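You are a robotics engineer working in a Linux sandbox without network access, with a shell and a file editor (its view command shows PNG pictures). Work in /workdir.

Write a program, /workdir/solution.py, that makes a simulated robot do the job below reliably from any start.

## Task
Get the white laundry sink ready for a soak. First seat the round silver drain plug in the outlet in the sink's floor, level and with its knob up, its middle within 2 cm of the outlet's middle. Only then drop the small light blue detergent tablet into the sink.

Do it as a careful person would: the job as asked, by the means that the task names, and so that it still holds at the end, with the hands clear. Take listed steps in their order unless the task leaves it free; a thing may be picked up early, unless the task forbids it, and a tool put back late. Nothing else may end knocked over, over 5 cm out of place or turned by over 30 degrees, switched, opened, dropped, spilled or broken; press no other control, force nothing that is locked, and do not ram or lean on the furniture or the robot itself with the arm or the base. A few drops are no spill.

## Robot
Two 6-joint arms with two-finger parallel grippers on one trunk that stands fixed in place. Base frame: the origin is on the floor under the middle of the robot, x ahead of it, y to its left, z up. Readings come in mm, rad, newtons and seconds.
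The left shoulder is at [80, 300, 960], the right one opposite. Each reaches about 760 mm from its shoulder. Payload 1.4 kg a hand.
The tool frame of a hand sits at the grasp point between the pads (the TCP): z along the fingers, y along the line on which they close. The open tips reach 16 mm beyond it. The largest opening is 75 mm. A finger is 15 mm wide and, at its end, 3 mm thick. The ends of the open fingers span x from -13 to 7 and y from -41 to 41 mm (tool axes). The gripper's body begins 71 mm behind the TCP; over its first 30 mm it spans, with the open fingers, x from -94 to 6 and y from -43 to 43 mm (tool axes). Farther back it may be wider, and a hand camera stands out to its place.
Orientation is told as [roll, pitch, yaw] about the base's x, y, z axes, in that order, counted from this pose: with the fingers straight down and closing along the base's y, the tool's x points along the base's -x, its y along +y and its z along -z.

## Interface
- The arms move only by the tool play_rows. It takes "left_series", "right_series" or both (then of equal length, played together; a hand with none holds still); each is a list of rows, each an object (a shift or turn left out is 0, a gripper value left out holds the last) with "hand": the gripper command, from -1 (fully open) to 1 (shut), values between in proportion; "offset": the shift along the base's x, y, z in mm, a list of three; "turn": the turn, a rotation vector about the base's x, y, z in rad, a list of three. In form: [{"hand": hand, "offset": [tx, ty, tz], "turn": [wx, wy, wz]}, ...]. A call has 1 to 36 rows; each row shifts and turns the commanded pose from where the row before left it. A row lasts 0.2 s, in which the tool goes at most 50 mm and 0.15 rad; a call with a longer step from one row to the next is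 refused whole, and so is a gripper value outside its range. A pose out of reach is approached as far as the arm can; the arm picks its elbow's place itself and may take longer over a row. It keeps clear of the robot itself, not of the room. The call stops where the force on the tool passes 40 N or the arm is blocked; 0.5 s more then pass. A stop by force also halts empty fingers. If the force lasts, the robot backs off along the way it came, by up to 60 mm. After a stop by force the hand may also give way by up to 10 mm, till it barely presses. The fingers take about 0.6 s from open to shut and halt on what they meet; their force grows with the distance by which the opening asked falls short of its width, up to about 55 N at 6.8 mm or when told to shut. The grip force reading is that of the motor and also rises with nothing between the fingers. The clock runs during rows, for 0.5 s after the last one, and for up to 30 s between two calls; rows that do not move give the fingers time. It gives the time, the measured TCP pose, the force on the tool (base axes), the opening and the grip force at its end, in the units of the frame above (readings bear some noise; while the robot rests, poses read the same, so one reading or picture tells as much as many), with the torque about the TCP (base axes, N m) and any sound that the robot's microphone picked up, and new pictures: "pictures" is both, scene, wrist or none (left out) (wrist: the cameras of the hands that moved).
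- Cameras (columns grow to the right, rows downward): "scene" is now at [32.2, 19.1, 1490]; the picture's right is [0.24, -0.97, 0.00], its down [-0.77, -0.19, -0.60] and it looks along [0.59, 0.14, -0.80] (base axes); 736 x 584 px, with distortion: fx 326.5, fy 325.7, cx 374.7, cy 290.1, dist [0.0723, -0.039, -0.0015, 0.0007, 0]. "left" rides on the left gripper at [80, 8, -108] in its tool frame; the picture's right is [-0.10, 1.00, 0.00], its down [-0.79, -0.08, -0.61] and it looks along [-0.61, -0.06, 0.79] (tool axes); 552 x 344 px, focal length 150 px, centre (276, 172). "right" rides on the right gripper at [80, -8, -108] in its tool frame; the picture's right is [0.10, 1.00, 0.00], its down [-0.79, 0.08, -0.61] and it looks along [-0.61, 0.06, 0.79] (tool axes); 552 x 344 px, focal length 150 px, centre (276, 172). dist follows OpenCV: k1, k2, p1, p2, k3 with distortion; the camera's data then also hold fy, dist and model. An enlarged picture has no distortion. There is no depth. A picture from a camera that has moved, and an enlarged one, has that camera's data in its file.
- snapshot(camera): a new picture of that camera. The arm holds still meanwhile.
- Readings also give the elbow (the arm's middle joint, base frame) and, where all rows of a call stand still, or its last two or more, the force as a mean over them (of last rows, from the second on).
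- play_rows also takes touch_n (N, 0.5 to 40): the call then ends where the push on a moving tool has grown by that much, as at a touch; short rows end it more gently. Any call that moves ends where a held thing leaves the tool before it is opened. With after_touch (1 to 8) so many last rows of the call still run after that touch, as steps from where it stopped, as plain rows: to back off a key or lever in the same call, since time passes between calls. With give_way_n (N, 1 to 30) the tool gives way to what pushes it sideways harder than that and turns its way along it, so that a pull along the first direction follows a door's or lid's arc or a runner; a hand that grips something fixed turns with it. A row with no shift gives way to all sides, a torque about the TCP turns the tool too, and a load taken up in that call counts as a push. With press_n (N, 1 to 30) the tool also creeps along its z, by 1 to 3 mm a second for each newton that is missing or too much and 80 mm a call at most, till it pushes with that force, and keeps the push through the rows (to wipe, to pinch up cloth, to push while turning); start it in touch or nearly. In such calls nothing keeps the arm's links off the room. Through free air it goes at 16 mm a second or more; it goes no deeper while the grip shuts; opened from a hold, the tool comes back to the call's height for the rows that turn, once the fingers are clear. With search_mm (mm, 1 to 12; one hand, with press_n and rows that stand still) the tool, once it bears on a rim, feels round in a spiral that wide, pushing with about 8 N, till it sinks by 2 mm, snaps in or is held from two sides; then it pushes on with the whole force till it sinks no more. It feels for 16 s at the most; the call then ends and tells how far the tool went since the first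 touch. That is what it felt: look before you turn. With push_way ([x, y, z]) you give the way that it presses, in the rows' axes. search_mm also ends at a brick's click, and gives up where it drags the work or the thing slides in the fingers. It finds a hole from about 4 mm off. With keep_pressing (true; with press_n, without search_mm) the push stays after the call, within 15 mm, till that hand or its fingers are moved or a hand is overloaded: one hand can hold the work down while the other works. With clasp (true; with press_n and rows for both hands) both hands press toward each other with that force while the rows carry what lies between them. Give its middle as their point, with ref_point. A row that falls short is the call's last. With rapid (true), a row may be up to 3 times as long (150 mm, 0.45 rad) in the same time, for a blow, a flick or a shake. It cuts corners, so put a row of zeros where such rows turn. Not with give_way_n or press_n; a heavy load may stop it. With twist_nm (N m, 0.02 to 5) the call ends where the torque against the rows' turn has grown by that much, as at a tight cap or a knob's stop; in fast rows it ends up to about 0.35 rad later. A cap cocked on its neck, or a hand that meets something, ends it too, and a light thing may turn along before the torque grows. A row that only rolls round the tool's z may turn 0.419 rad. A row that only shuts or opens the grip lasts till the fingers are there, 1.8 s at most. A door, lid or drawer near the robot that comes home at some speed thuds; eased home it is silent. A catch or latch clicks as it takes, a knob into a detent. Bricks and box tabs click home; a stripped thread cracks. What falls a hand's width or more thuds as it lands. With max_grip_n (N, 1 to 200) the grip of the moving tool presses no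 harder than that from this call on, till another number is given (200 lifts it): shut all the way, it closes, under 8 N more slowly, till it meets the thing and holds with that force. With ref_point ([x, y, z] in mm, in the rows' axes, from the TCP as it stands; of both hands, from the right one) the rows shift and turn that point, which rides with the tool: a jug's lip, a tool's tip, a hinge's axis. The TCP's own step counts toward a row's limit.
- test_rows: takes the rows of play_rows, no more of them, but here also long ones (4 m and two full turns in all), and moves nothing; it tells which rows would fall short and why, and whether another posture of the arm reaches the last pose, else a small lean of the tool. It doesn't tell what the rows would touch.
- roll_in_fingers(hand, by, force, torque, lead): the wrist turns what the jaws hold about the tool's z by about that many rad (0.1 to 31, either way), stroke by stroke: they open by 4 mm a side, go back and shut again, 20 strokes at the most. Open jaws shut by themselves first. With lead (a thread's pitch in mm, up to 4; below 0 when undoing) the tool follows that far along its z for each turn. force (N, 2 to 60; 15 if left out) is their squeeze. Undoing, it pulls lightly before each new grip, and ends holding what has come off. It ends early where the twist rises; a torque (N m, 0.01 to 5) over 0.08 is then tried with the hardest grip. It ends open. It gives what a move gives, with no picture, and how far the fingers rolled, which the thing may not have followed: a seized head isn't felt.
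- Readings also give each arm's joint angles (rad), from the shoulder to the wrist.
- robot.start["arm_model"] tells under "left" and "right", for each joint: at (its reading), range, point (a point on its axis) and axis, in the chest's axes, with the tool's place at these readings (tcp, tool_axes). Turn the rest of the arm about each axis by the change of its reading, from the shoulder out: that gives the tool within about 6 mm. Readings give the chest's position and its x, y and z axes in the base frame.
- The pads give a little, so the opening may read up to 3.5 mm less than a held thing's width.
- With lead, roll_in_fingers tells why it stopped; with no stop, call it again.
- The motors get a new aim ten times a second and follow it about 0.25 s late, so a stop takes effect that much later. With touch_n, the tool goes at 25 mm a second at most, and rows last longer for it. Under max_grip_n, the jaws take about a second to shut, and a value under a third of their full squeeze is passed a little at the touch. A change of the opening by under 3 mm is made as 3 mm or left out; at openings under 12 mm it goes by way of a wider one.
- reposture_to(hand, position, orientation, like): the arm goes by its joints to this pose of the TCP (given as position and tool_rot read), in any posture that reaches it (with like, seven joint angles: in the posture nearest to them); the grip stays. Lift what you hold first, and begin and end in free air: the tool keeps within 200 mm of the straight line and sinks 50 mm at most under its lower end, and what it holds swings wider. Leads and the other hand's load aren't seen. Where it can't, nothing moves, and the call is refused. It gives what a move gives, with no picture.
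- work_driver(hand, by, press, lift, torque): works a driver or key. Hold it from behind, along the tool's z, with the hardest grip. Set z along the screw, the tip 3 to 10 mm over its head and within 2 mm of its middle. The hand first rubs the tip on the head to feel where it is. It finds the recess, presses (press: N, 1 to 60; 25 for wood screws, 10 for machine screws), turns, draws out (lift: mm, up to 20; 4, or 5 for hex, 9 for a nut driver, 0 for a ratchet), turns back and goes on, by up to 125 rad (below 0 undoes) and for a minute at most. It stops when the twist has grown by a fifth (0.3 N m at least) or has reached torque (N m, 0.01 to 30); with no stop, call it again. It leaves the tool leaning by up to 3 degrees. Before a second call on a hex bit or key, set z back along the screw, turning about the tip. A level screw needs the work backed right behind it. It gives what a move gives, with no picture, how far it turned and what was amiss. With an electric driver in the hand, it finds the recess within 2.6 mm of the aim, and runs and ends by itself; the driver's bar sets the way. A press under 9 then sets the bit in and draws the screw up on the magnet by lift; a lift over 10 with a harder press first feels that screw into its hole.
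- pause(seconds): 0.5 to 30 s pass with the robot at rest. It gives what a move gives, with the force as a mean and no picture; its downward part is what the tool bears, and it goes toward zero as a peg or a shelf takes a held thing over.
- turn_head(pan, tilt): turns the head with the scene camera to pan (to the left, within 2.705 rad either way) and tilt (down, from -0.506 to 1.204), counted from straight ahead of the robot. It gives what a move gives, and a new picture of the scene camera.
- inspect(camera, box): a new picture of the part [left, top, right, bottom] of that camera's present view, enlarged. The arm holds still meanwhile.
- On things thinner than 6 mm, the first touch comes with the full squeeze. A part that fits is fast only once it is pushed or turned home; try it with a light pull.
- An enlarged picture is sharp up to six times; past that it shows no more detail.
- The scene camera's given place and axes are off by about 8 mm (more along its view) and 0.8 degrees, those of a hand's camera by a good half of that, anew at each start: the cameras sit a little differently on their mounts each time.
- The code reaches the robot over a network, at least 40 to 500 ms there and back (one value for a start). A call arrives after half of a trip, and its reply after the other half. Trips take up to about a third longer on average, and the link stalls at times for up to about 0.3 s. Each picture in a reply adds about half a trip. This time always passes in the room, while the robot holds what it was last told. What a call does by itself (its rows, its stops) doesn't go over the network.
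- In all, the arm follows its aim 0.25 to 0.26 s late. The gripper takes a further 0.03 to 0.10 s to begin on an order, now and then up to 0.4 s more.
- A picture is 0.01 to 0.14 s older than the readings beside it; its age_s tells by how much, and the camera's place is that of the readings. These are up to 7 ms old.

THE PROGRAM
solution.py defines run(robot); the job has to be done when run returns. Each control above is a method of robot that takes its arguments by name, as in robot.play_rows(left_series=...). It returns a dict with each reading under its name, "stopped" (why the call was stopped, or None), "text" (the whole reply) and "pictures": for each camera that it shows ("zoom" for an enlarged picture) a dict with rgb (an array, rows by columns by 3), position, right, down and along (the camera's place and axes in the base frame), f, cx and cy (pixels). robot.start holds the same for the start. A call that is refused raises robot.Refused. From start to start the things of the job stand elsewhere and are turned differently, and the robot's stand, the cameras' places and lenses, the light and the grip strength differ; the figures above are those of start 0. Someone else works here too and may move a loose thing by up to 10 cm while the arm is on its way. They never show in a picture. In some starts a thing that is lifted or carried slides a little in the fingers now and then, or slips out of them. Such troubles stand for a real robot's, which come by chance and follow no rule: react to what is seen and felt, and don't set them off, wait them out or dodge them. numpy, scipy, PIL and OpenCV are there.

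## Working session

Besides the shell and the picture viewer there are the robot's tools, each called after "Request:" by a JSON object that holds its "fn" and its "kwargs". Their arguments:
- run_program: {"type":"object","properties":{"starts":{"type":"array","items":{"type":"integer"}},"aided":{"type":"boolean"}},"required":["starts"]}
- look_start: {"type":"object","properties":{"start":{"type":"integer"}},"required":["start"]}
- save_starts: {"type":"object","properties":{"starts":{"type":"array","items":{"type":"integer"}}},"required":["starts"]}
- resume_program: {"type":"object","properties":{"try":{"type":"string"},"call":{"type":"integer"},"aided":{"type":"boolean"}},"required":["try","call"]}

Start 0 reads:
t: 0.0
left_position: [398.4, 301.5, 885.8]
left_tool_rot: [0.005, -0.005, -0.003]
left_wrist_force: [0.1, 0.0, -0.2]
left_torque: [-0.03, 0.01, -0.01]
left_opening: 75.0
left_grasp_force: 0.0
left_joint angles: [-0.002, 0.466, 0.0, 1.625, 1.045, 1.576, -0.003]
left_elbow: [199.0, 299.9, 1195.9]
right_position: [397.6, -300.1, 884.6]
right_tool_rot: [-0.007, -0.003, 0.007]
right_wrist_force: [-0.5, 0.9, 0.8]
right_torque: [-0.03, 0.01, -0.01]
right_opening: 75.0
right_grasp_force: 0.0
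right_joint angles: [0.003, 0.466, 0.0, 1.628, 1.042, 1.578, -0.003]
right_elbow: [199.1, -299.2, 1195.7]
chest position: [-0.2, 0.0, 960.0]
chest axes: [[1.0, 0.0, 0.0], [0.0, 1.0, 0.0], [0.0, 0.0, 1.0]]
head pan, tilt: [0.241, 0.923]
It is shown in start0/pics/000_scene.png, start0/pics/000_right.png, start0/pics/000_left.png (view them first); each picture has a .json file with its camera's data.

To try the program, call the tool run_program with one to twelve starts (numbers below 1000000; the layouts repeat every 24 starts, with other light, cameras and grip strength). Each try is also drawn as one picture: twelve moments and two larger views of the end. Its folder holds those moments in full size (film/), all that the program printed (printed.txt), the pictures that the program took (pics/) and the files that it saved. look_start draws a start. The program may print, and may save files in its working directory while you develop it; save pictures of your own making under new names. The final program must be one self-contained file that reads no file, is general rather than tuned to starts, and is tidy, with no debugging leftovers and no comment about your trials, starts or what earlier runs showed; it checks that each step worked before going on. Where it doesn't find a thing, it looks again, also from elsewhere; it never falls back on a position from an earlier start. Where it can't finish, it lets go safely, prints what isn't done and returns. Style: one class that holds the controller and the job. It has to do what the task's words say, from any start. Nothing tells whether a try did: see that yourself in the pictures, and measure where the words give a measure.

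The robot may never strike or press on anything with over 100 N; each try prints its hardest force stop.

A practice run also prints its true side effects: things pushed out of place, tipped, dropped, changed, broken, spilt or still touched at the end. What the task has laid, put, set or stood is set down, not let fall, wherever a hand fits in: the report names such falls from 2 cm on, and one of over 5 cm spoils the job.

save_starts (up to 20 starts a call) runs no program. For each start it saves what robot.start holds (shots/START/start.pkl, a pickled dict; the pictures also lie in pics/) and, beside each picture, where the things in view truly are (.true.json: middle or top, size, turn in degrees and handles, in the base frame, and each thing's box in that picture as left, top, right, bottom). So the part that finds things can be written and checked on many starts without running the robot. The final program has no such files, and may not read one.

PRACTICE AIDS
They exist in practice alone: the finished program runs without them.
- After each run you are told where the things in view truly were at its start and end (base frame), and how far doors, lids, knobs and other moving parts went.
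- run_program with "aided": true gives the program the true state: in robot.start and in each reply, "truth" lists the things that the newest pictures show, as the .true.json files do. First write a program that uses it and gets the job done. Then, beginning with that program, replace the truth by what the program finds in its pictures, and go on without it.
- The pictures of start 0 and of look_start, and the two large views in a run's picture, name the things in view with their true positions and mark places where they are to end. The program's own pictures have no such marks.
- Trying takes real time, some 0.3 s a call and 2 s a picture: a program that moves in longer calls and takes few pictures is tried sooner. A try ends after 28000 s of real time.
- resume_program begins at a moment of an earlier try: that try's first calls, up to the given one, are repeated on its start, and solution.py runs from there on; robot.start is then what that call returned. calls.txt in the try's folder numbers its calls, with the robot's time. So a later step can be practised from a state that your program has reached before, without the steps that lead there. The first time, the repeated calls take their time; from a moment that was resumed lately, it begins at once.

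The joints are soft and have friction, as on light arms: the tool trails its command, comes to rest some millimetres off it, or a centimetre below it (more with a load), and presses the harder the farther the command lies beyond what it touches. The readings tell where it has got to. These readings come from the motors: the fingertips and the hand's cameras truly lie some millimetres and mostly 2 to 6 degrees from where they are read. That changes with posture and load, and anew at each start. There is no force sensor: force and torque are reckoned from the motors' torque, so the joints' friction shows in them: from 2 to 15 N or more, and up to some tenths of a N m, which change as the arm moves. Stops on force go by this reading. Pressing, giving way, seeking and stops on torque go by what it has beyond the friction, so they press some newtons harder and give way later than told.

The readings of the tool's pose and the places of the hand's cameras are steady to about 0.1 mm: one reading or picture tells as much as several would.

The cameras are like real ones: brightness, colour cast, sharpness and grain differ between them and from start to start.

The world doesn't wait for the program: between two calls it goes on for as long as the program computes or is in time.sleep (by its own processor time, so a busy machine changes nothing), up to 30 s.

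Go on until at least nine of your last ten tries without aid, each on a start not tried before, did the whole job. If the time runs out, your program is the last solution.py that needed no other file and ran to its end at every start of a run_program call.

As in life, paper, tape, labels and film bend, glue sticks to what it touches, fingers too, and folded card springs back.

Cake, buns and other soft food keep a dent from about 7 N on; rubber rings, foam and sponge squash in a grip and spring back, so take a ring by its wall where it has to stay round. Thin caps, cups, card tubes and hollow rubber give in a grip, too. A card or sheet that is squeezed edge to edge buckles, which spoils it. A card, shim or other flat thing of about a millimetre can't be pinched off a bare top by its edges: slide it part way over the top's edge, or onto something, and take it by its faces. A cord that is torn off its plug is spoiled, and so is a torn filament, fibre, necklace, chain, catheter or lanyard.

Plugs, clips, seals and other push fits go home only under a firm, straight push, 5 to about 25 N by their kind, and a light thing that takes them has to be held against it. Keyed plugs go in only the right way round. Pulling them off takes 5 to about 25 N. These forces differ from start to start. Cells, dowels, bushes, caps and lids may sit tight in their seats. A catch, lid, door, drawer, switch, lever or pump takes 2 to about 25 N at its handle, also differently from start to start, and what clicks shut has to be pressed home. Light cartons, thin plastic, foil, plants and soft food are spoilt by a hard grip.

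```bash
cd /workdir; ls -laR . | head -50; cat start0/pics/*.json; nproc; free -g; python3 -c "import cv2, scipy, numpy; print(cv2.__version__, scipy.__version__, numpy.__version__)"
```

```text
.:
total 16
drwxr-xr-x  4 agent agent 4096 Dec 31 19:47 .
drwxr-xr-x 22 root  root  4096 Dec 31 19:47 ..
drwxr-xr-x  2 agent agent 4096 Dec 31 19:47 pics
drwxr-xr-x  3 agent agent 4096 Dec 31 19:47 start0

./pics:
total 8
drwxr-xr-x 2 agent agent 4096 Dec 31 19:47 .
drwxr-xr-x 4 agent agent 4096 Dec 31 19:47 ..

./start0:
total 12
drwxr-xr-x 3 agent agent 4096 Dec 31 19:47 .
drwxr-xr-x 4 agent agent 4096 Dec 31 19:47 ..
drwxr-xr-x 2 agent agent 4096 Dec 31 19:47 pics

./start0/pics:
total 1200
drwxr-xr-x 2 agent agent   4096 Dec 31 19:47 .
drwxr-xr-x 3 agent agent   4096 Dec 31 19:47 ..
-rw-r--r-- 1 agent agent    195 Jan  1  1970 000_left.json
-rw-r--r-- 1 agent agent 300028 Jan  1  1970 000_left.png
-rw-r--r-- 1 agent agent    197 Jan  1  1970 000_right.json
-rw-r--r-- 1 agent agent 256658 Jan  1  1970 000_right.png
-rw-r--r-- 1 agent agent    272 Jan  1  1970 000_scene.json
-rw-r--r-- 1 agent agent 645444 Jan  1  1970 000_scene.png
{"position": [318.0, 309.1, 993.1], "right": [0.1016, 0.9948, 0.0065], "down": [0.7837, -0.0841, 0.6153], "along": [0.6126, -0.0574, -0.7883], "f": 150.1, "cx": 276.0, "cy": 172.0, "age_s": 0.02}{"position": [317.4, -307.1, 990.9], "right": [-0.1034, 0.9946, -0.0076], "down": [0.7845, 0.0862, 0.6142], "along": [0.6115, 0.0575, -0.7892], "f": 150.1, "cx": 276.0, "cy": 172.0, "age_s": 0.053}{"position": [32.2, 19.1, 1490.0], "right": [0.2378, -0.9713, 0.0], "down": [-0.7744, -0.1896, -0.6037], "along": [0.5864, 0.1435, -0.7972], "f": 326.5, "cx": 374.7, "cy": 290.1, "fy": 325.7, "dist": [0.0723, -0.039, -0.0015, 0.0007, 0], "model": "radial", "age_s":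 0.033}2
               total        used        free      shared  buff/cache   available
Mem:               3           0           3           0           0           3
Swap:              0           0           0
4.12.0 1.16.1 2.3.5
```

View /workdir/start0/pics/000_scene.png

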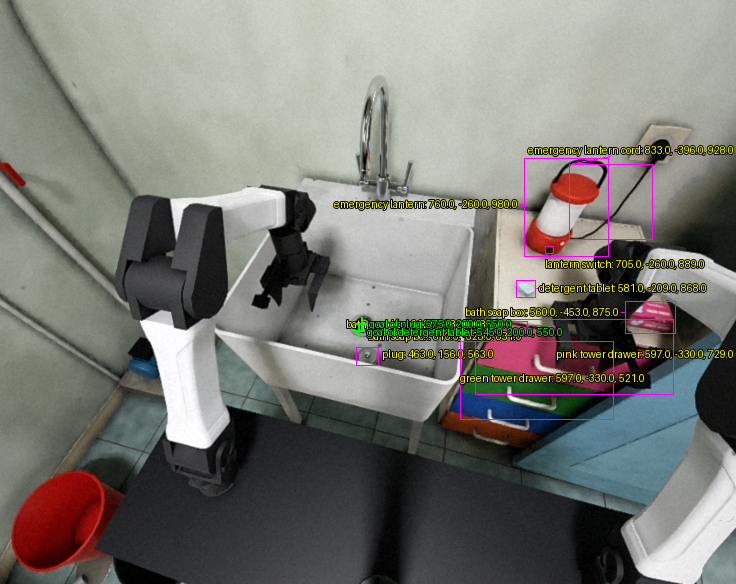

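View /workdir/start0/pics/000_right.png

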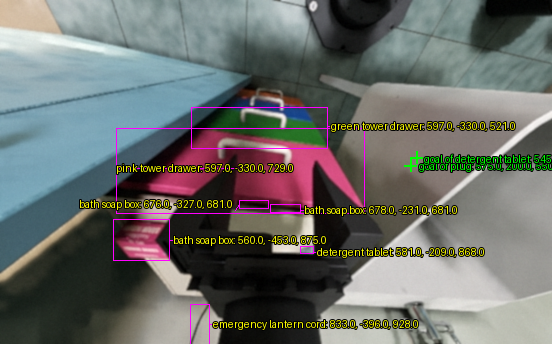

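View /workdir/start0/pics/000_left.png

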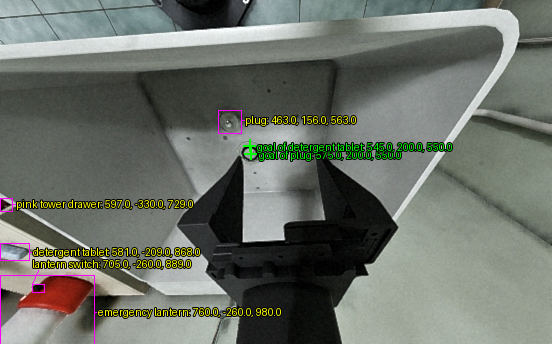

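Request:
{"fn": "save_starts", "kwargs": {"starts": [0,1,2,3,4,5,6,7,8,9,10,11,12,13,14,15,16,17,18,19]}}

```text
shots/0: start.pkl, pics/000_scene.true.json, pics/000_right.true.json, pics/000_left.true.json
shots/1: start.pkl, pics/000_scene.true.json, pics/000_right.true.json, pics/000_left.true.json
shots/2: start.pkl, pics/000_scene.true.json, pics/000_right.true.json, pics/000_left.true.json
shots/3: start.pkl, pics/000_scene.true.json, pics/000_right.true.json, pics/000_left.true.json
shots/4: start.pkl, pics/000_scene.true.json, pics/000_right.true.json, pics/000_left.true.json
shots/5: start.pkl, pics/000_scene.true.json, pics/000_right.true.json, pics/000_left.true.json
shots/6: start.pkl, pics/000_scene.true.json, pics/000_right.true.json, pics/000_left.true.json
shots/7: start.pkl, pics/000_scene.true.json, pics/000_right.true.json, pics/000_left.true.json
shots/8: start.pkl, pics/000_scene.true.json, pics/000_right.true.json, pics/000_left.true.json
shots/9: start.pkl, pics/000_scene.true.json, pics/000_right.true.json, pics/000_left.true.json
shots/10: start.pkl, pics/000_scene.true.json, pics/000_right.true.json, pics/000_left.true.json
shots/11: start.pkl, pics/000_scene.true.json, pics/000_right.true.json, pics/000_left.true.json
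shots/12: start.pkl, pics/000_scene.true.json, pics/000_right.true.json, pics/000_left.true.json
shots/13: start.pkl, pics/000_scene.true.json, pics/000_right.true.json, pics/000_left.true.json
shots/14: start.pkl, pics/000_scene.true.json, pics/000_right.true.json, pics/000_left.true.json
shots/15: start.pkl, pics/000_scene.true.json, pics/000_right.true.json, pics/000_left.true.json
shots/16: start.pkl, pics/000_scene.true.json, pics/000_right.true.json, pics/000_left.true.json
shots/17: start.pkl, pics/000_scene.true.json, pics/000_right.true.json, pics/000_left.true.json
shots/18: start.pkl, pics/000_scene.true.json, pics/000_right.true.json, pics/000_left.true.json
shots/19: start.pkl, pics/000_scene.true.json, pics/000_right.true.json, pics/000_left.true.json
```

```bash
cd /workdir; ls -R shots/0; cat shots/0/pics/000_scene.true.json; echo; python3 -c "
import pickle
d=pickle.load(open('shots/0/start.pkl','rb'))
for k,v in d.items():
    if k=='pictures':
        for c,p in v.items():
            print(c,{a:(b if a!='rgb' else b.shape) for a,b in p.items()})
    else: print(k,repr(v))
"
```

```text
shots/0:
pics
start.pkl

shots/0/pics:
000_left.json
000_left.png
000_left.true.json
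000_right.json
000_right.png
000_right.true.json
000_scene.json
000_scene.png
000_scene.true.json
{"time_s": 0.0, "things": [{"name": "plug", "centre": [463.0, 156.0, 563.0], "size": [68.0, 68.0, 27.0], "yaw": 155.0, "tilt": 0, "foot_top_z": [550.0, 577.0], "handles": [[463.0, 156.0, 572.0]], "box": [356, 347, 378, 365]}, {"name": "laundry sink plug hole", "top": [575.0, 200.0, 550.0], "size": [24.0, 24.0], "yaw": -90.0}, {"name": "detergent tablet", "centre": [581.0, -209.0, 868.0], "size": [36.0, 26.0, 16.0], "yaw": 44.0, "tilt": 0, "foot_top_z": [860.0, 876.0], "box": [516, 280, 535, 297]}, {"name": "laundry sink inside", "top": [545.0, 200.0, 550.0], "size": [504.0, 434.0], "yaw": -90.0}, {"name": "bath soap box", "centre": [560.0, -453.0, 875.0], "size": [85.0, 55.0, 30.0], "yaw": -90.0, "tilt": 0, "foot_top_z": [860.0, 890.0], "box": [625, 301, 675, 333]}, {"name": "pink tower drawer", "centre": [597.0, -330.0, 729.0], "handles": [[442.0, -330.0, 755.0]], "moves": "slides", "axis": [-1.0, 0.0, 0.0], "now": 0.0, "shut_open": [0.0, 281.0], "box": [475, 319, 673, 394]}, {"name": "bath soap box", "centre": [610.0, -328.0, 681.0], "size": [85.0, 55.0, 30.0], "yaw": -88.0, "tilt": 0, "foot_top_z": [666.0, 696.0], "box": [528, 325, 554, 333]}, {"name": "bath soap box", "centre": [612.0, -231.0, 681.0], "size": [85.0, 55.0, 30.0], "yaw": -91.0, "tilt": 0, "foot_top_z": [666.0, 696.0], "box": [506, 321, 527, 328]}, {"name": "lantern switch", "centre": [705.0, -260.0, 889.0], "moves": "turns", "axis": [0.0, 1.0, 0.0], "pivot": [710.0, -260.0, 892.0], "now": -0.0, "shut_open": [0.0, 50.0], "box": [545, 246, 553, 253]}, {"name": "bath soap box", "centre": [676.0, -327.0, 681.0], "size": [85.0, 55.0, 30.0], "yaw": -90.0, "tilt": 0, "foot_top_z": [666.0, 696.0]}, {"name": "bath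 soap box", "centre": [678.0, -231.0, 681.0], "size": [85.0, 55.0, 30.0], "yaw": -88.0, "tilt": 0, "foot_top_z": [666.0, 696.0]}, {"name": "emergency lantern", "centre": [760.0, -260.0, 980.0], "size": [100.0, 100.0, 240.0], "yaw": -90.0, "tilt": 0, "foot_top_z": [860.0, 1100.0], "box": [524, 158, 608, 256]}, {"name": "green tower drawer", "centre": [597.0, -330.0, 521.0], "handles": [[442.0, -330.0, 547.0]], "moves": "slides", "axis": [-1.0, 0.0, 0.0], "now": 0.0, "shut_open": [0.0, 281.0], "box": [460, 341, 613, 419]}, {"name": "emergency lantern cord", "centre": [833.0, -396.0, 928.0], "corners": [[868.0, -430.0, 1036.0], [770.0, -310.0, 880.0], [770.0, -310.0, 880.0], [868.0, -430.0, 1036.0]], "top_z": 1050.0, "box": [569, 164, 652, 239]}]}
stopped None
text 't: 0.0\nleft_position: [398.4, 301.5, 885.8]\nleft_tool_rot: [0.005, -0.005, -0.003]\nleft_wrist_force: [0.1, 0.0, -0.2]\nleft_torque: [-0.03, 0.01, -0.01]\nleft_opening: 75.0\nleft_grasp_force: 0.0\nleft_joint angles: [-0.002, 0.466, 0.0, 1.625, 1.045, 1.576, -0.003]\nleft_elbow: [199.0, 299.9, 1195.9]\nright_position: [397.6, -300.1, 884.6]\nright_tool_rot: [-0.007, -0.003, 0.007]\nright_wrist_force: [-0.5, 0.9, 0.8]\nright_torque: [-0.03, 0.01, -0.01]\nright_opening: 75.0\nright_grasp_force: 0.0\nright_joint angles: [0.003, 0.466, 0.0, 1.628, 1.042, 1.578, -0.003]\nright_elbow: [199.1, -299.2, 1195.7]\nchest position: [-0.2, 0.0, 960.0]\nchest axes: [[1.0, 0.0, 0.0], [0.0, 1.0, 0.0], [0.0, 0.0, 1.0]]\nhead pan, tilt: [0.241, 0.923]'
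t 0.0
left_position [398.4, 301.5, 885.8]
left_tool_rot [0.005, -0.005, -0.003]
left_wrist_force [0.1, 0.0, -0.2]
left_torque [-0.03, 0.01, -0.01]
left_opening 75.0
left_grasp_force 0.0
left_joint angles [-0.002, 0.466, 0.0, 1.625, 1.045, 1.576, -0.003]
left_elbow [199.0, 299.9, 1195.9]
right_position [397.6, -300.1, 884.6]
right_tool_rot [-0.007, -0.003, 0.007]
right_wrist_force [-0.5, 0.9, 0.8]
right_torque [-0.03, 0.01, -0.01]
right_opening 75.0
right_grasp_force 0.0
right_joint angles [0.003, 0.466, 0.0, 1.628, 1.042, 1.578, -0.003]
right_elbow [199.1, -299.2, 1195.7]
chest position [-0.2, 0.0, 960.0]
chest axes [[1.0, 0.0, 0.0], [0.0, 1.0, 0.0], [0.0, 0.0, 1.0]]
head pan, tilt [0.241, 0.923]
scene {'position': array([  32.2,   19.1, 1490. ]), 'right': array([ 0.2378, -0.9713,  0.    ]), 'down': array([-0.7744, -0.1896, -0.6037]), 'along': array([ 0.5864,  0.1435, -0.7972]), 'f': 326.5, 'cx': 374.7, 'cy': 290.1, 'fy': 325.7, 'dist': array([ 0.0723, -0.039 , -0.0015,  0.0007,  0.    ]), 'model': 'radial', 'age_s': 0.033, 'rgb': (584, 736, 3)}
right {'position': array([ 317.4, -307.1,  990.9]), 'right': array([-0.1034,  0.9946, -0.0076]), 'down': array([0.7845, 0.0862, 0.6142]), 'along': array([ 0.6115,  0.0575, -0.7892]), 'f': 150.1, 'cx': 276.0, 'cy': 172.0, 'age_s': 0.053, 'rgb': (344, 552, 3)}
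left {'position': array([318. , 309.1, 993.1]), 'right': array([0.1016, 0.9948, 0.0065]), 'down': array([ 0.7837, -0.0841,  0.6153]), 'along': array([ 0.6126, -0.0574, -0.7883]), 'f': 150.1, 'cx': 276.0, 'cy': 172.0, 'age_s': 0.02, 'rgb': (344, 552, 3)}
arm_model {'left': {'at': [-0.00122, 0.46565, 0.0, 1.62473, 1.04632, 1.57656, -0.00401], 'range': [[-2.58309, 3.01942], [-1.53589, 2.05949], [0.0, 0.0], [0.03491, 3.05433], [-1.53589, 1.53589], [0.03491, 3.10669], [-2.05949, 2.05949]], 'point': [[60.0, 300.0, -40.9], [80.0, 300.0, 0.0], [80.0, 300.0, 0.0], [198.5, 300.1, 235.9], [441.0, 300.4, 166.3], [480.9, 300.5, 92.5], [441.5, 300.7, 57.0]], 'axis': [[0.0, 0.0, -1.0], [-0.0012, 1.0, 0.0], [0.0, 0.0, 0.0], [-0.0012, 1.0, 0.0], [-0.0012, 1.0, 0.0], [1.0, 0.0012, 0.0048], [-0.0048, -0.0058, 1.0]], 'slides': [False, False, False, False, False, False, False], 'tcp': [398.2, 301.5, -74.2], 'tool_axes': [[-1.0, 0.0027, -0.0048], [0.0027, 1.0, 0.0059], [0.0048, 0.0058, -1.0]]}, 'right': {'at': [0.00384, 0.46653, 0.0, 1.62909, 1.04283, 1.57813, -0.00384], 'range': [[-2.58309, 3.01942], [-1.53589, 2.05949], [0.0, 0.0], [0.03491, 3.05433], [-1.53589, 1.53589], [0.03491, 3.10669], [-2.05949, 2.05949]], 'point': [[60.0, -300.0, -40.9], [80.0, -299.9, 0.0], [80.0, -299.9, 0.0], [198.7, -299.4, 235.8], [440.8, -298.5, 164.9], [480.6, -298.4, 91.1], [441.2, -298.8, 55.6]], 'axis': [[0.0, 0.0, 1.0], [-0.0039, 1.0, 0.0], [0.0, 0.0, 0.0], [-0.0039, 1.0, 0.0], [-0.0039, 1.0, 0.0], [-1.0, -0.0039, -0.0031], [0.0032, -0.0073, -1.0]], 'slides': [False, False, False, False, False, False, False], 'tcp': [397.6, -300.1, -75.5], 'tool_axes': [[-1.0, -0.0077, -0.0031], [-0.0077, 0.9999, -0.0073], [0.0032, -0.0073, -1.0]]}}
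```

Request:
{"fn": "save_starts", "kwargs": {"starts": [20,21,22,23,24,25,26,27,28,29,30,31,32,33,34,35,36,37,38,39]}}

```text
shots/20: start.pkl, pics/000_scene.true.json, pics/000_right.true.json, pics/000_left.true.json
shots/21: start.pkl, pics/000_scene.true.json, pics/000_right.true.json, pics/000_left.true.json
shots/22: start.pkl, pics/000_scene.true.json, pics/000_right.true.json, pics/000_left.true.json
shots/23: start.pkl, pics/000_scene.true.json, pics/000_right.true.json, pics/000_left.true.json
shots/24: start.pkl, pics/000_scene.true.json, pics/000_right.true.json, pics/000_left.true.json
shots/25: start.pkl, pics/000_scene.true.json, pics/000_right.true.json, pics/000_left.true.json
shots/26: start.pkl, pics/000_scene.true.json, pics/000_right.true.json, pics/000_left.true.json
shots/27: start.pkl, pics/000_scene.true.json, pics/000_right.true.json, pics/000_left.true.json
shots/28: start.pkl, pics/000_scene.true.json, pics/000_right.true.json, pics/000_left.true.json
shots/29: start.pkl, pics/000_scene.true.json, pics/000_right.true.json, pics/000_left.true.json
shots/30: start.pkl, pics/000_scene.true.json, pics/000_right.true.json, pics/000_left.true.json
shots/31: start.pkl, pics/000_scene.true.json, pics/000_right.true.json, pics/000_left.true.json
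shots/32: start.pkl, pics/000_scene.true.json, pics/000_right.true.json, pics/000_left.true.json
shots/33: start.pkl, pics/000_scene.true.json, pics/000_right.true.json, pics/000_left.true.json
shots/34: start.pkl, pics/000_scene.true.json, pics/000_right.true.json, pics/000_left.true.json
shots/35: start.pkl, pics/000_scene.true.json, pics/000_right.true.json, pics/000_left.true.json
shots/36: start.pkl, pics/000_scene.true.json, pics/000_right.true.json, pics/000_left.true.json
shots/37: start.pkl, pics/000_scene.true.json, pics/000_right.true.json, pics/000_left.true.json
shots/38: start.pkl, pics/000_scene.true.json, pics/000_right.true.json, pics/000_left.true.json
shots/39: start.pkl, pics/000_scene.true.json, pics/000_right.true.json, pics/000_left.true.json
```

```bash
cd /workdir; cat > tab.py <<'E'
import json,pickle,sys
for s in range(40):
    d=pickle.load(open(f'shots/{s}/start.pkl','rb'))
    th={}
    for c in ['scene','left','right']:
        for t in json.load(open(f'shots/{s}/pics/000_{c}.true.json'))['things']:
            th.setdefault(t['name'],t)
    p=th.get('plug',{});h=th.get('laundry sink plug hole',{});t=th.get('detergent tablet',{});si=th.get('laundry sink inside',{})
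    print(s,'plug',p.get('centre'),p.get('size'),p.get('tilt'),'hole',h.get('top'),h.get('size'),'sink',si.get('top'),si.get('size'),si.get('yaw'),'tab',t.get('centre'),t.get('size'),t.get('yaw'),'lant',th.get('emergency lantern',{}).get('centre'),d['head pan, tilt'],d['chest position'])
    if s<24: print('     ',sorted(set(th)-{'plug','laundry sink plug hole','detergent tablet','laundry sink inside'}))
E
python3 tab.py
python3 -c "
from PIL import Image
for k in range(4):
    im=Image.new('RGB',(736*3,584*2))
    for i in range(6):
        im.paste(Image.open(f'shots/{k*6+i}/pics/000_scene.png'),((i%3)*736,(i//3)*584))
    im.save(f'pics/m{k}.png')
"
```

```text
0 plug [463.0, 156.0, 563.0] [68.0, 68.0, 27.0] 0 hole [575.0, 200.0, 550.0] [24.0, 24.0] sink [545.0, 200.0, 550.0] [504.0, 434.0] -90.0 tab [581.0, -209.0, 868.0] [36.0, 26.0, 16.0] 44.0 lant [760.0, -260.0, 980.0] [0.241, 0.923] [-0.2, 0.0, 960.0]
      ['bath soap box', 'emergency lantern', 'emergency lantern cord', 'green tower drawer', 'lantern switch', 'pink tower drawer']
1 plug [461.0, 137.0, 563.0] [68.0, 68.0, 27.0] 0 hole [575.0, 150.0, 550.0] [24.0, 24.0] sink [545.0, 150.0, 550.0] [504.0, 434.0] -90.0 tab [641.0, -362.0, 868.0] [36.0, 26.0, 16.0] 175.0 lant [760.0, -310.0, 980.0] [-0.049, 1.131] [-0.2, -0.2, 960.1]
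      ['bath soap box', 'emergency lantern', 'green tower drawer', 'lantern switch', 'pink tower drawer']
2 plug [586.0, 107.0, 563.0] [68.0, 68.0, 27.0] 0 hole [575.0, 150.0, 550.0] [24.0, 24.0] sink [545.0, 150.0, 550.0] [504.0, 434.0] -90.0 tab [638.0, -259.0, 868.0] [36.0, 26.0, 16.0] -98.0 lant [760.0, -310.0, 980.0] [0.157, 1.016] [-0.1, 0.0, 960.1]
      ['bath soap box', 'emergency lantern', 'green tower drawer', 'lantern switch', 'pink tower drawer']
3 plug [671.0, 119.0, 563.0] [68.0, 68.0, 27.0] 0 hole [625.0, 150.0, 550.0] [24.0, 24.0] sink [595.0, 150.0, 550.0] [504.0, 434.0] -90.0 tab [618.0, -286.0, 868.0] [36.0, 26.0, 16.0] -61.0 lant [810.0, -310.0, 980.0] [-0.155, 0.853] [-0.0, -0.1, 960.0]
      ['bath soap box', 'emergency lantern', 'green tower drawer', 'lantern switch', 'pink tower drawer']
4 plug [588.0, 73.0, 563.0] [68.0, 68.0, 27.0] 0 hole [625.0, 150.0, 550.0] [24.0, 24.0] sink [595.0, 150.0, 550.0] [504.0, 434.0] -90.0 tab [633.0, -241.0, 868.0] [36.0, 26.0, 16.0] -25.0 lant [810.0, -310.0, 980.0] [0.044, 0.958] [0.2, 0.1, 959.9]
      ['bath soap box', 'emergency lantern', 'green tower drawer', 'lantern switch', 'pink tower drawer']
5 plug [587.0, 104.0, 563.0] [68.0, 68.0, 27.0] 0 hole [575.0, 150.0, 550.0] [24.0, 24.0] sink [545.0, 150.0, 550.0] [504.0, 434.0] -90.0 tab [659.0, -224.0, 868.0] [36.0, 26.0, 16.0] 64.0 lant [760.0, -310.0, 980.0] [0.182, 1.1] [-0.0, -0.1, 960.0]
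      ['bath soap box', 'emergency lantern', 'green tower drawer', 'lantern switch', 'pink tower drawer']
6 plug [406.0, 155.0, 563.0] [68.0, 68.0, 27.0] 0 hole [575.0, 250.0, 550.0] [24.0, 24.0] sink [545.0, 250.0, 550.0] [504.0, 434.0] -90.0 tab [557.0, -270.0, 868.0] [36.0, 26.0, 16.0] 158.0 lant [760.0, -210.0, 980.0] [0.194, 1.103] [0.1, 0.0, 959.8]
      ['bath soap box', 'emergency lantern', 'emergency lantern cord', 'green tower drawer', 'lantern switch', 'pink tower drawer']
7 plug [590.0, 44.0, 563.0] [68.0, 68.0, 27.0] 0 hole [575.0, 100.0, 550.0] [24.0, 24.0] sink [545.0, 100.0, 550.0] [504.0, 434.0] -90.0 tab None None None lant [760.0, -360.0, 980.0] [-0.258, 1.086] [-0.2, 0.1, 960.0]
      ['bath soap box', 'emergency lantern', 'green tower drawer', 'lantern switch', 'pink tower drawer']
8 plug [539.0, 132.0, 563.0] [68.0, 68.0, 27.0] 0 hole [575.0, 150.0, 550.0] [24.0, 24.0] sink [545.0, 150.0, 550.0] [504.0, 434.0] -90.0 tab [628.0, -285.0, 868.0] [36.0, 26.0, 16.0] 113.0 lant [760.0, -310.0, 980.0] [0.194, 0.96] [0.2, -0.0, 959.9]
      ['bath soap box', 'emergency lantern', 'green tower drawer', 'lantern switch', 'pink tower drawer']
9 plug [551.0, 146.0, 563.0] [68.0, 68.0, 27.0] 0 hole [575.0, 150.0, 550.0] [24.0, 24.0] sink [545.0, 150.0, 550.0] [504.0, 434.0] -90.0 tab None None None lant [760.0, -310.0, 980.0] [-0.009, 0.963] [0.0, 0.0, 960.0]
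      ['bath soap box', 'emergency lantern', 'green tower drawer', 'lantern switch', 'pink tower drawer']
10 plug [620.0, 1.0, 563.0] [68.0, 68.0, 27.0] 0 hole [575.0, 150.0, 550.0] [24.0, 24.0] sink [545.0, 150.0, 550.0] [504.0, 434.0] -90.0 tab [655.0, -336.0, 868.0] [36.0, 26.0, 16.0] -48.0 lant [760.0, -310.0, 980.0] [-0.056, 1.059] [0.1, -0.0, 960.0]
      ['bath soap box', 'emergency lantern', 'green tower drawer', 'lantern switch', 'pink tower drawer']
11 plug [561.0, 75.0, 563.0] [68.0, 68.0, 27.0] 0 hole [625.0, 150.0, 550.0] [24.0, 24.0] sink [595.0, 150.0, 550.0] [504.0, 434.0] -90.0 tab [673.0, -326.0, 868.0] [36.0, 26.0, 16.0] -158.0 lant [810.0, -310.0, 980.0] [0.195, 1.155] [0.0, 0.1, 959.9]
      ['bath soap box', 'emergency lantern', 'green tower drawer', 'lantern switch', 'pink tower drawer']
12 plug [482.0, 112.0, 563.0] [68.0, 68.0, 27.0] 0 hole [575.0, 150.0, 550.0] [24.0, 24.0] sink [545.0, 150.0, 550.0] [504.0, 434.0] -90.0 tab [655.0, -281.0, 868.0] [36.0, 26.0, 16.0] -175.0 lant [760.0, -310.0, 980.0] [0.236, 0.899] [-0.2, 0.1, 960.1]
      ['bath soap box', 'emergency lantern', 'green tower drawer', 'lantern switch', 'pink tower drawer']
13 plug [497.0, 71.0, 563.0] [68.0, 68.0, 27.0] 0 hole [575.0, 150.0, 550.0] [24.0, 24.0] sink [545.0, 150.0, 550.0] [504.0, 434.0] -90.0 tab [513.0, -278.0, 868.0] [36.0, 26.0, 16.0] -180.0 lant [760.0, -310.0, 980.0] [-0.12, 1.122] [-0.2, 0.1, 959.9]
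      ['bath soap box', 'emergency lantern', 'green tower drawer', 'lantern switch', 'pink tower drawer']
14 plug [485.0, -36.0, 563.0] [68.0, 68.0, 27.0] 0 hole [575.0, 100.0, 550.0] [24.0, 24.0] sink [545.0, 100.0, 550.0] [504.0, 434.0] -90.0 tab [511.0, -306.0, 868.0] [36.0, 26.0, 16.0] 64.0 lant [760.0, -360.0, 980.0] [0.164, 1.04] [-0.1, 0.1, 960.0]
      ['bath soap box', 'emergency lantern', 'green tower drawer', 'lantern switch', 'pink tower drawer']
15 plug [630.0, 52.0, 563.0] [68.0, 68.0, 27.0] 0 hole [575.0, 200.0, 550.0] [24.0, 24.0] sink [545.0, 200.0, 550.0] [504.0, 434.0] -90.0 tab [536.0, -242.0, 868.0] [36.0, 26.0, 16.0] 36.0 lant [760.0, -260.0, 980.0] [0.056, 1.098] [0.0, -0.1, 960.0]
      ['bath soap box', 'emergency lantern', 'emergency lantern cord', 'green tower drawer', 'lantern switch', 'pink tower drawer']
16 plug [587.0, -47.0, 563.0] [68.0, 68.0, 27.0] 0 hole [575.0, 150.0, 550.0] [24.0, 24.0] sink [545.0, 150.0, 550.0] [504.0, 434.0] -90.0 tab [533.0, -226.0, 868.0] [36.0, 26.0, 16.0] 132.0 lant [760.0, -310.0, 980.0] [0.075, 1.068] [0.2, -0.1, 960.0]
      ['bath soap box', 'emergency lantern', 'green tower drawer', 'lantern switch', 'pink tower drawer']
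17 plug [502.0, 93.0, 563.0] [68.0, 68.0, 27.0] 0 hole [625.0, 150.0, 550.0] [24.0, 24.0] sink [595.0, 150.0, 550.0] [504.0, 434.0] -90.0 tab [673.0, -258.0, 868.0] [36.0, 26.0, 16.0] -33.0 lant [810.0, -310.0, 980.0] [-0.093, 0.848] [-0.1, -0.1, 960.0]
      ['bath soap box', 'emergency lantern', 'green tower drawer', 'lantern switch', 'pink tower drawer']
18 plug [607.0, 57.0, 563.0] [68.0, 68.0, 27.0] 0 hole [575.0, 150.0, 550.0] [24.0, 24.0] sink [545.0, 150.0, 550.0] [504.0, 434.0] -90.0 tab [598.0, -243.0, 868.0] [36.0, 26.0, 16.0] 29.0 lant [760.0, -310.0, 980.0] [0.241, 1.159] [0.1, 0.0, 959.8]
      ['bath soap box', 'emergency lantern', 'green tower drawer', 'lantern switch', 'pink tower drawer']
19 plug [576.0, 162.0, 563.0] [68.0, 68.0, 27.0] 0 hole [575.0, 200.0, 550.0] [24.0, 24.0] sink [545.0, 200.0, 550.0] [504.0, 434.0] -90.0 tab [658.0, -219.0, 868.0] [36.0, 26.0, 16.0] -176.0 lant [760.0, -260.0, 980.0] [0.007, 1.143] [0.1, 0.2, 960.0]
      ['bath soap box', 'emergency lantern', 'emergency lantern cord', 'green tower drawer', 'lantern switch', 'pink tower drawer']
20 plug [519.0, 132.0, 563.0] [68.0, 68.0, 27.0] 0 hole [625.0, 100.0, 550.0] [24.0, 24.0] sink [595.0, 100.0, 550.0] [504.0, 434.0] -90.0 tab [606.0, -300.0, 868.0] [36.0, 26.0, 16.0] -138.0 lant [810.0, -360.0, 980.0] [-0.038, 1.168] [-0.0, 0.1, 960.0]
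      ['bath soap box', 'emergency lantern', 'lantern switch', 'pink tower drawer']
21 plug [536.0, 72.0, 563.0] [68.0, 68.0, 27.0] 0 hole [575.0, 150.0, 550.0] [24.0, 24.0] sink [545.0, 150.0, 550.0] [504.0, 434.0] -90.0 tab [654.0, -298.0, 868.0] [36.0, 26.0, 16.0] 35.0 lant [760.0, -310.0, 980.0] [0.049, 1.052] [0.1, 0.0, 960.0]
      ['bath soap box', 'emergency lantern', 'green tower drawer', 'lantern switch', 'pink tower drawer']
22 plug [405.0, -61.0, 563.0] [68.0, 68.0, 27.0] 0 hole [575.0, 150.0, 550.0] [24.0, 24.0] sink [545.0, 150.0, 550.0] [504.0, 434.0] -90.0 tab [532.0, -232.0, 868.0] [36.0, 26.0, 16.0] 83.0 lant [760.0, -310.0, 980.0] [0.127, 1.047] [-0.0, -0.0, 959.9]
      ['bath soap box', 'emergency lantern', 'green tower drawer', 'lantern switch', 'pink tower drawer']
23 plug [553.0, 156.0, 563.0] [68.0, 68.0, 27.0] 0 hole [625.0, 200.0, 550.0] [24.0, 24.0] sink [595.0, 200.0, 550.0] [504.0, 434.0] -90.0 tab [601.0, -258.0, 868.0] [36.0, 26.0, 16.0] -135.0 lant [810.0, -260.0, 980.0] [0.15, 1.014] [0.0, -0.2, 960.1]
      ['bath soap box', 'emergency lantern', 'green tower drawer', 'lantern switch', 'pink tower drawer']
24 plug [463.0, 156.0, 563.0] [68.0, 68.0, 27.0] 0 hole [575.0, 200.0, 550.0] [24.0, 24.0] sink [545.0, 200.0, 550.0] [504.0, 434.0] -90.0 tab [581.0, -209.0, 868.0] [36.0, 26.0, 16.0] 44.0 lant [760.0, -260.0, 980.0] [0.012, 1.08] [-0.1, 0.1, 960.3]
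25 plug [461.0, 137.0, 563.0] [68.0, 68.0, 27.0] 0 hole [575.0, 150.0, 550.0] [24.0, 24.0] sink [545.0, 150.0, 550.0] [504.0, 434.0] -90.0 tab [641.0, -362.0, 868.0] [36.0, 26.0, 16.0] 175.0 lant [760.0, -310.0, 980.0] [-0.25, 1.058] [0.2, 0.1, 959.8]
26 plug [586.0, 107.0, 563.0] [68.0, 68.0, 27.0] 0 hole [575.0, 150.0, 550.0] [24.0, 24.0] sink [545.0, 150.0, 550.0] [504.0, 434.0] -90.0 tab [638.0, -259.0, 868.0] [36.0, 26.0, 16.0] -98.0 lant [760.0, -310.0, 980.0] [0.168, 0.873] [-0.2, 0.1, 960.0]
27 plug [671.0, 119.0, 563.0] [68.0, 68.0, 27.0] 0 hole [625.0, 150.0, 550.0] [24.0, 24.0] sink [595.0, 150.0, 550.0] [504.0, 434.0] -90.0 tab [618.0, -286.0, 868.0] [36.0, 26.0, 16.0] -61.0 lant [810.0, -310.0, 980.0] [-0.024, 0.902] [0.1, 0.1, 959.9]
28 plug [588.0, 73.0, 563.0] [68.0, 68.0, 27.0] 0 hole [625.0, 150.0, 550.0] [24.0, 24.0] sink [595.0, 150.0, 550.0] [504.0, 434.0] -90.0 tab [633.0, -241.0, 868.0] [36.0, 26.0, 16.0] -25.0 lant [810.0, -310.0, 980.0] [-0.084, 0.942] [-0.1, -0.0, 960.0]
29 plug [587.0, 104.0, 563.0] [68.0, 68.0, 27.0] 0 hole [575.0, 150.0, 550.0] [24.0, 24.0] sink [545.0, 150.0, 550.0] [504.0, 434.0] -90.0 tab [659.0, -224.0, 868.0] [36.0, 26.0, 16.0] 64.0 lant [760.0, -310.0, 980.0] [0.157, 0.934] [0.0, 0.0, 959.9]
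30 plug [406.0, 155.0, 563.0] [68.0, 68.0, 27.0] 0 hole [575.0, 250.0, 550.0] [24.0, 24.0] sink [545.0, 250.0, 550.0] [504.0, 434.0] -90.0 tab [557.0, -270.0, 868.0] [36.0, 26.0, 16.0] 158.0 lant [760.0, -210.0, 980.0] [0.063, 1.011] [0.1, -0.0, 960.0]
31 plug [590.0, 44.0, 563.0] [68.0, 68.0, 27.0] 0 hole [575.0, 100.0, 550.0] [24.0, 24.0] sink [545.0, 100.0, 550.0] [504.0, 434.0] -90.0 tab None None None lant [760.0, -360.0, 980.0] [-0.134, 0.874] [-0.1, 0.0, 960.0]
32 plug [539.0, 132.0, 563.0] [68.0, 68.0, 27.0] 0 hole [575.0, 150.0, 550.0] [24.0, 24.0] sink [545.0, 150.0, 550.0] [504.0, 434.0] -90.0 tab [628.0, -285.0, 868.0] [36.0, 26.0, 16.0] 113.0 lant [760.0, -310.0, 980.0] [-0.072, 1.056] [0.0, 0.2, 959.7]
33 plug [551.0, 146.0, 563.0] [68.0, 68.0, 27.0] 0 hole [575.0, 150.0, 550.0] [24.0, 24.0] sink [545.0, 150.0, 550.0] [504.0, 434.0] -90.0 tab [527.0, -364.0, 868.0] [36.0, 26.0, 16.0] -92.0 lant [760.0, -310.0, 980.0] [-0.012, 0.949] [0.1, 0.0, 960.0]
34 plug [620.0, 1.0, 563.0] [68.0, 68.0, 27.0] 0 hole [575.0, 150.0, 550.0] [24.0, 24.0] sink [545.0, 150.0, 550.0] [504.0, 434.0] -90.0 tab [655.0, -336.0, 868.0] [36.0, 26.0, 16.0] -48.0 lant [760.0, -310.0, 980.0] [0.122, 0.911] [-0.0, 0.0, 959.8]
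35 plug [561.0, 75.0, 563.0] [68.0, 68.0, 27.0] 0 hole [625.0, 150.0, 550.0] [24.0, 24.0] sink [595.0, 150.0, 550.0] [504.0, 434.0] -90.0 tab [673.0, -326.0, 868.0] [36.0, 26.0, 16.0] -158.0 lant [810.0, -310.0, 980.0] [-0.026, 0.991] [0.1, -0.2, 960.0]
36 plug [482.0, 112.0, 563.0] [68.0, 68.0, 27.0] 0 hole [575.0, 150.0, 550.0] [24.0, 24.0] sink [545.0, 150.0, 550.0] [504.0, 434.0] -90.0 tab [655.0, -281.0, 868.0] [36.0, 26.0, 16.0] -175.0 lant [760.0, -310.0, 980.0] [0.244, 0.904] [-0.0, -0.0, 960.0]
37 plug [497.0, 71.0, 563.0] [68.0, 68.0, 27.0] 0 hole [575.0, 150.0, 550.0] [24.0, 24.0] sink [545.0, 150.0, 550.0] [504.0, 434.0] -90.0 tab [513.0, -278.0, 868.0] [36.0, 26.0, 16.0] -180.0 lant [760.0, -310.0, 980.0] [-0.133, 0.96] [0.1, -0.0, 960.1]
38 plug [485.0, -36.0, 563.0] [68.0, 68.0, 27.0] 0 hole [575.0, 100.0, 550.0] [24.0, 24.0] sink [545.0, 100.0, 550.0] [504.0, 434.0] -90.0 tab [511.0, -306.0, 868.0] [36.0, 26.0, 16.0] 64.0 lant [760.0, -360.0, 980.0] [0.04, 1.018] [-0.0, 0.0, 959.9]
39 plug [630.0, 52.0, 563.0] [68.0, 68.0, 27.0] 0 hole [575.0, 200.0, 550.0] [24.0, 24.0] sink [545.0, 200.0, 550.0] [504.0, 434.0] -90.0 tab [536.0, -242.0, 868.0] [36.0, 26.0, 16.0] 36.0 lant [760.0, -260.0, 980.0] [0.18, 0.981] [-0.0, -0.0, 960.0]
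```

View /workdir/pics/m0.png

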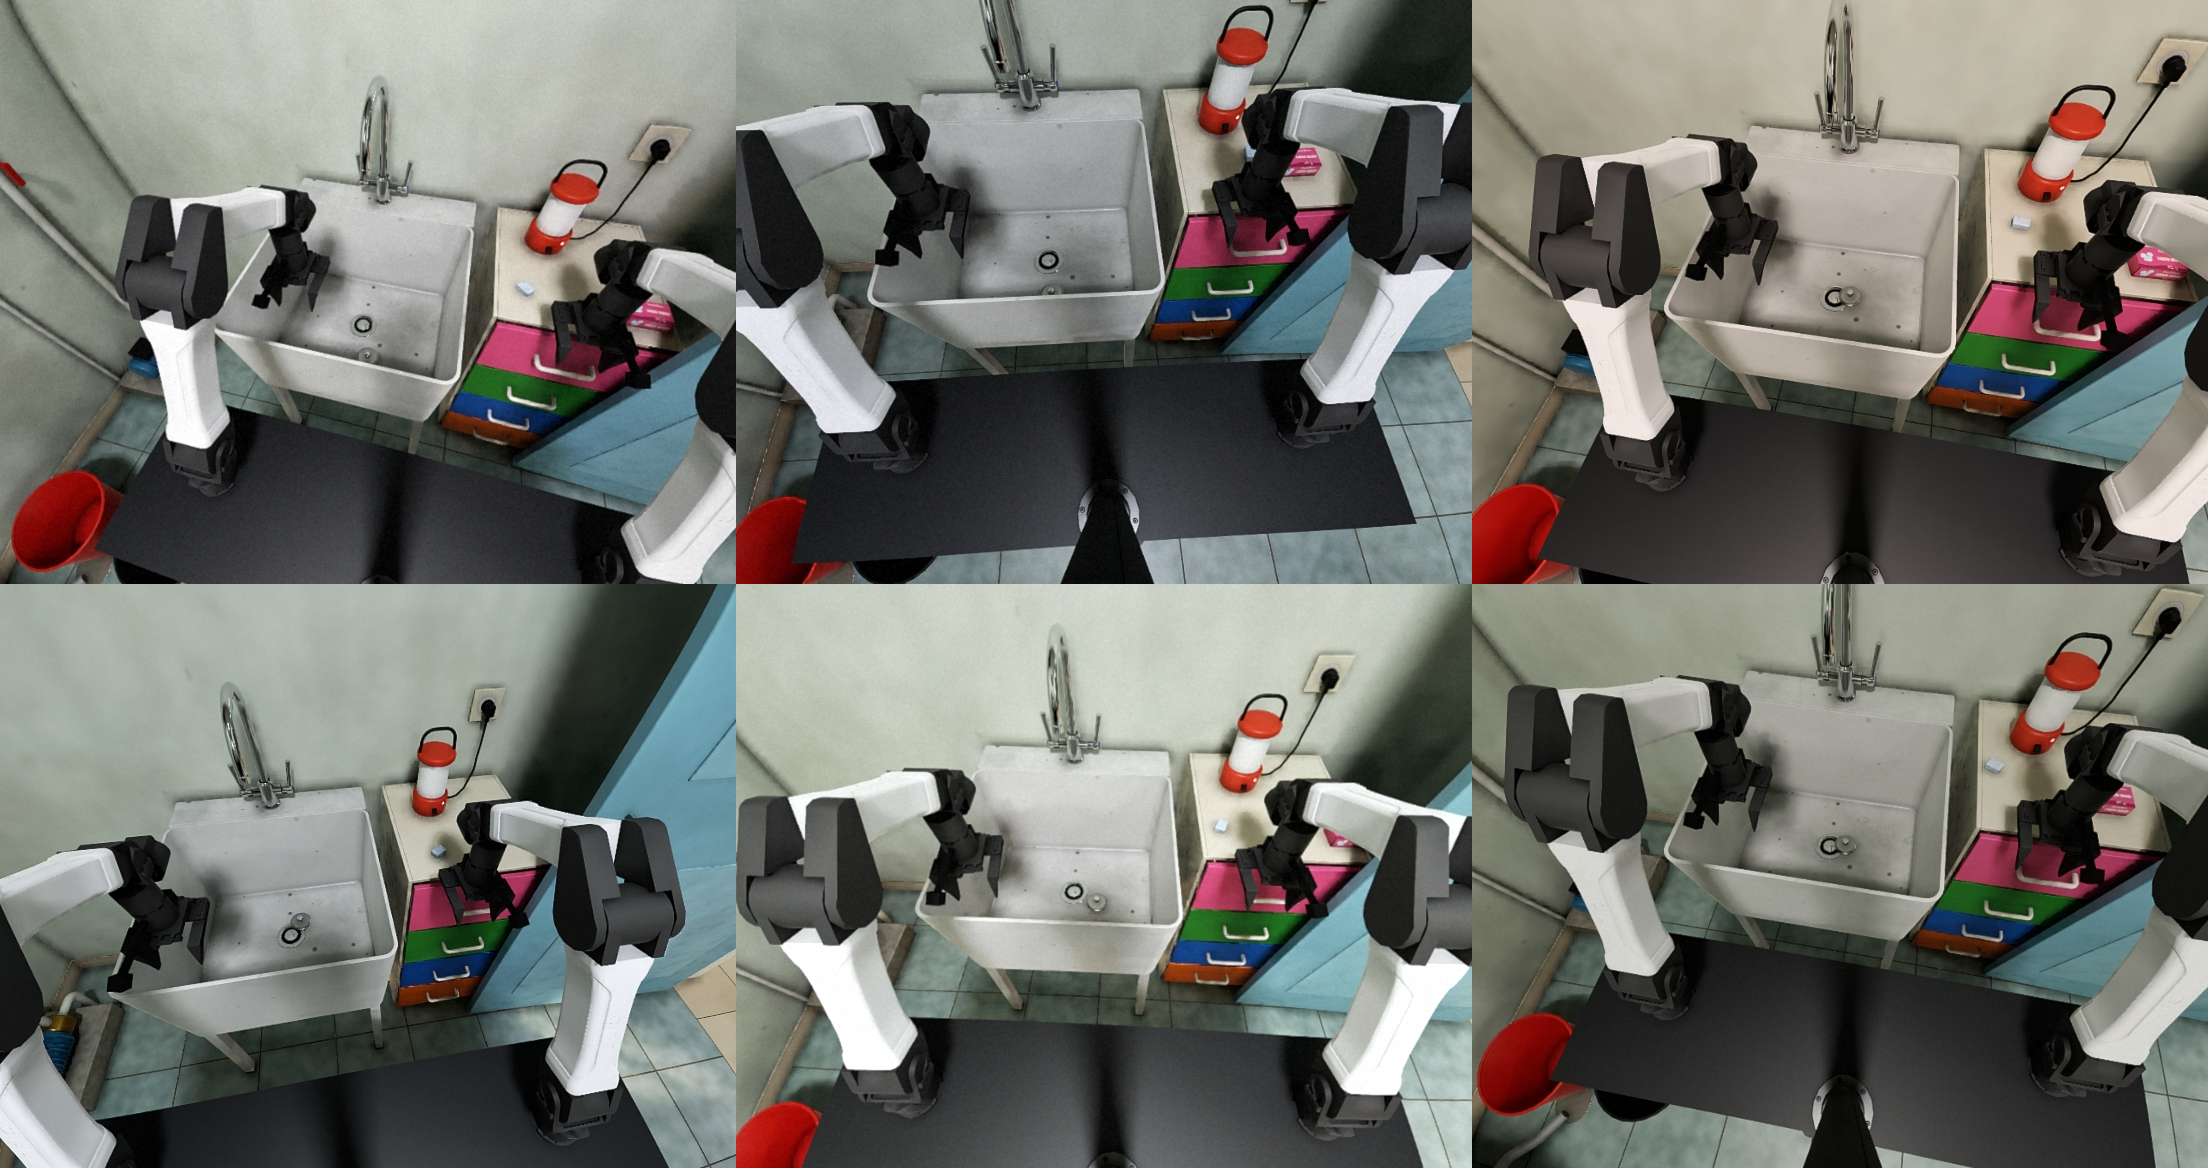

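```bash
cd /workdir; python3 -c "
from PIL import Image
for k in range(2):
    im=Image.new('RGB',(552*4,344*3))
    for i in range(12):
        im.paste(Image.open(f'shots/{k*12+i}/pics/000_left.png'),((i%4)*552,(i//4)*344))
    im.save(f'pics/l{k}.png')
"
```

```text
(no output)
```

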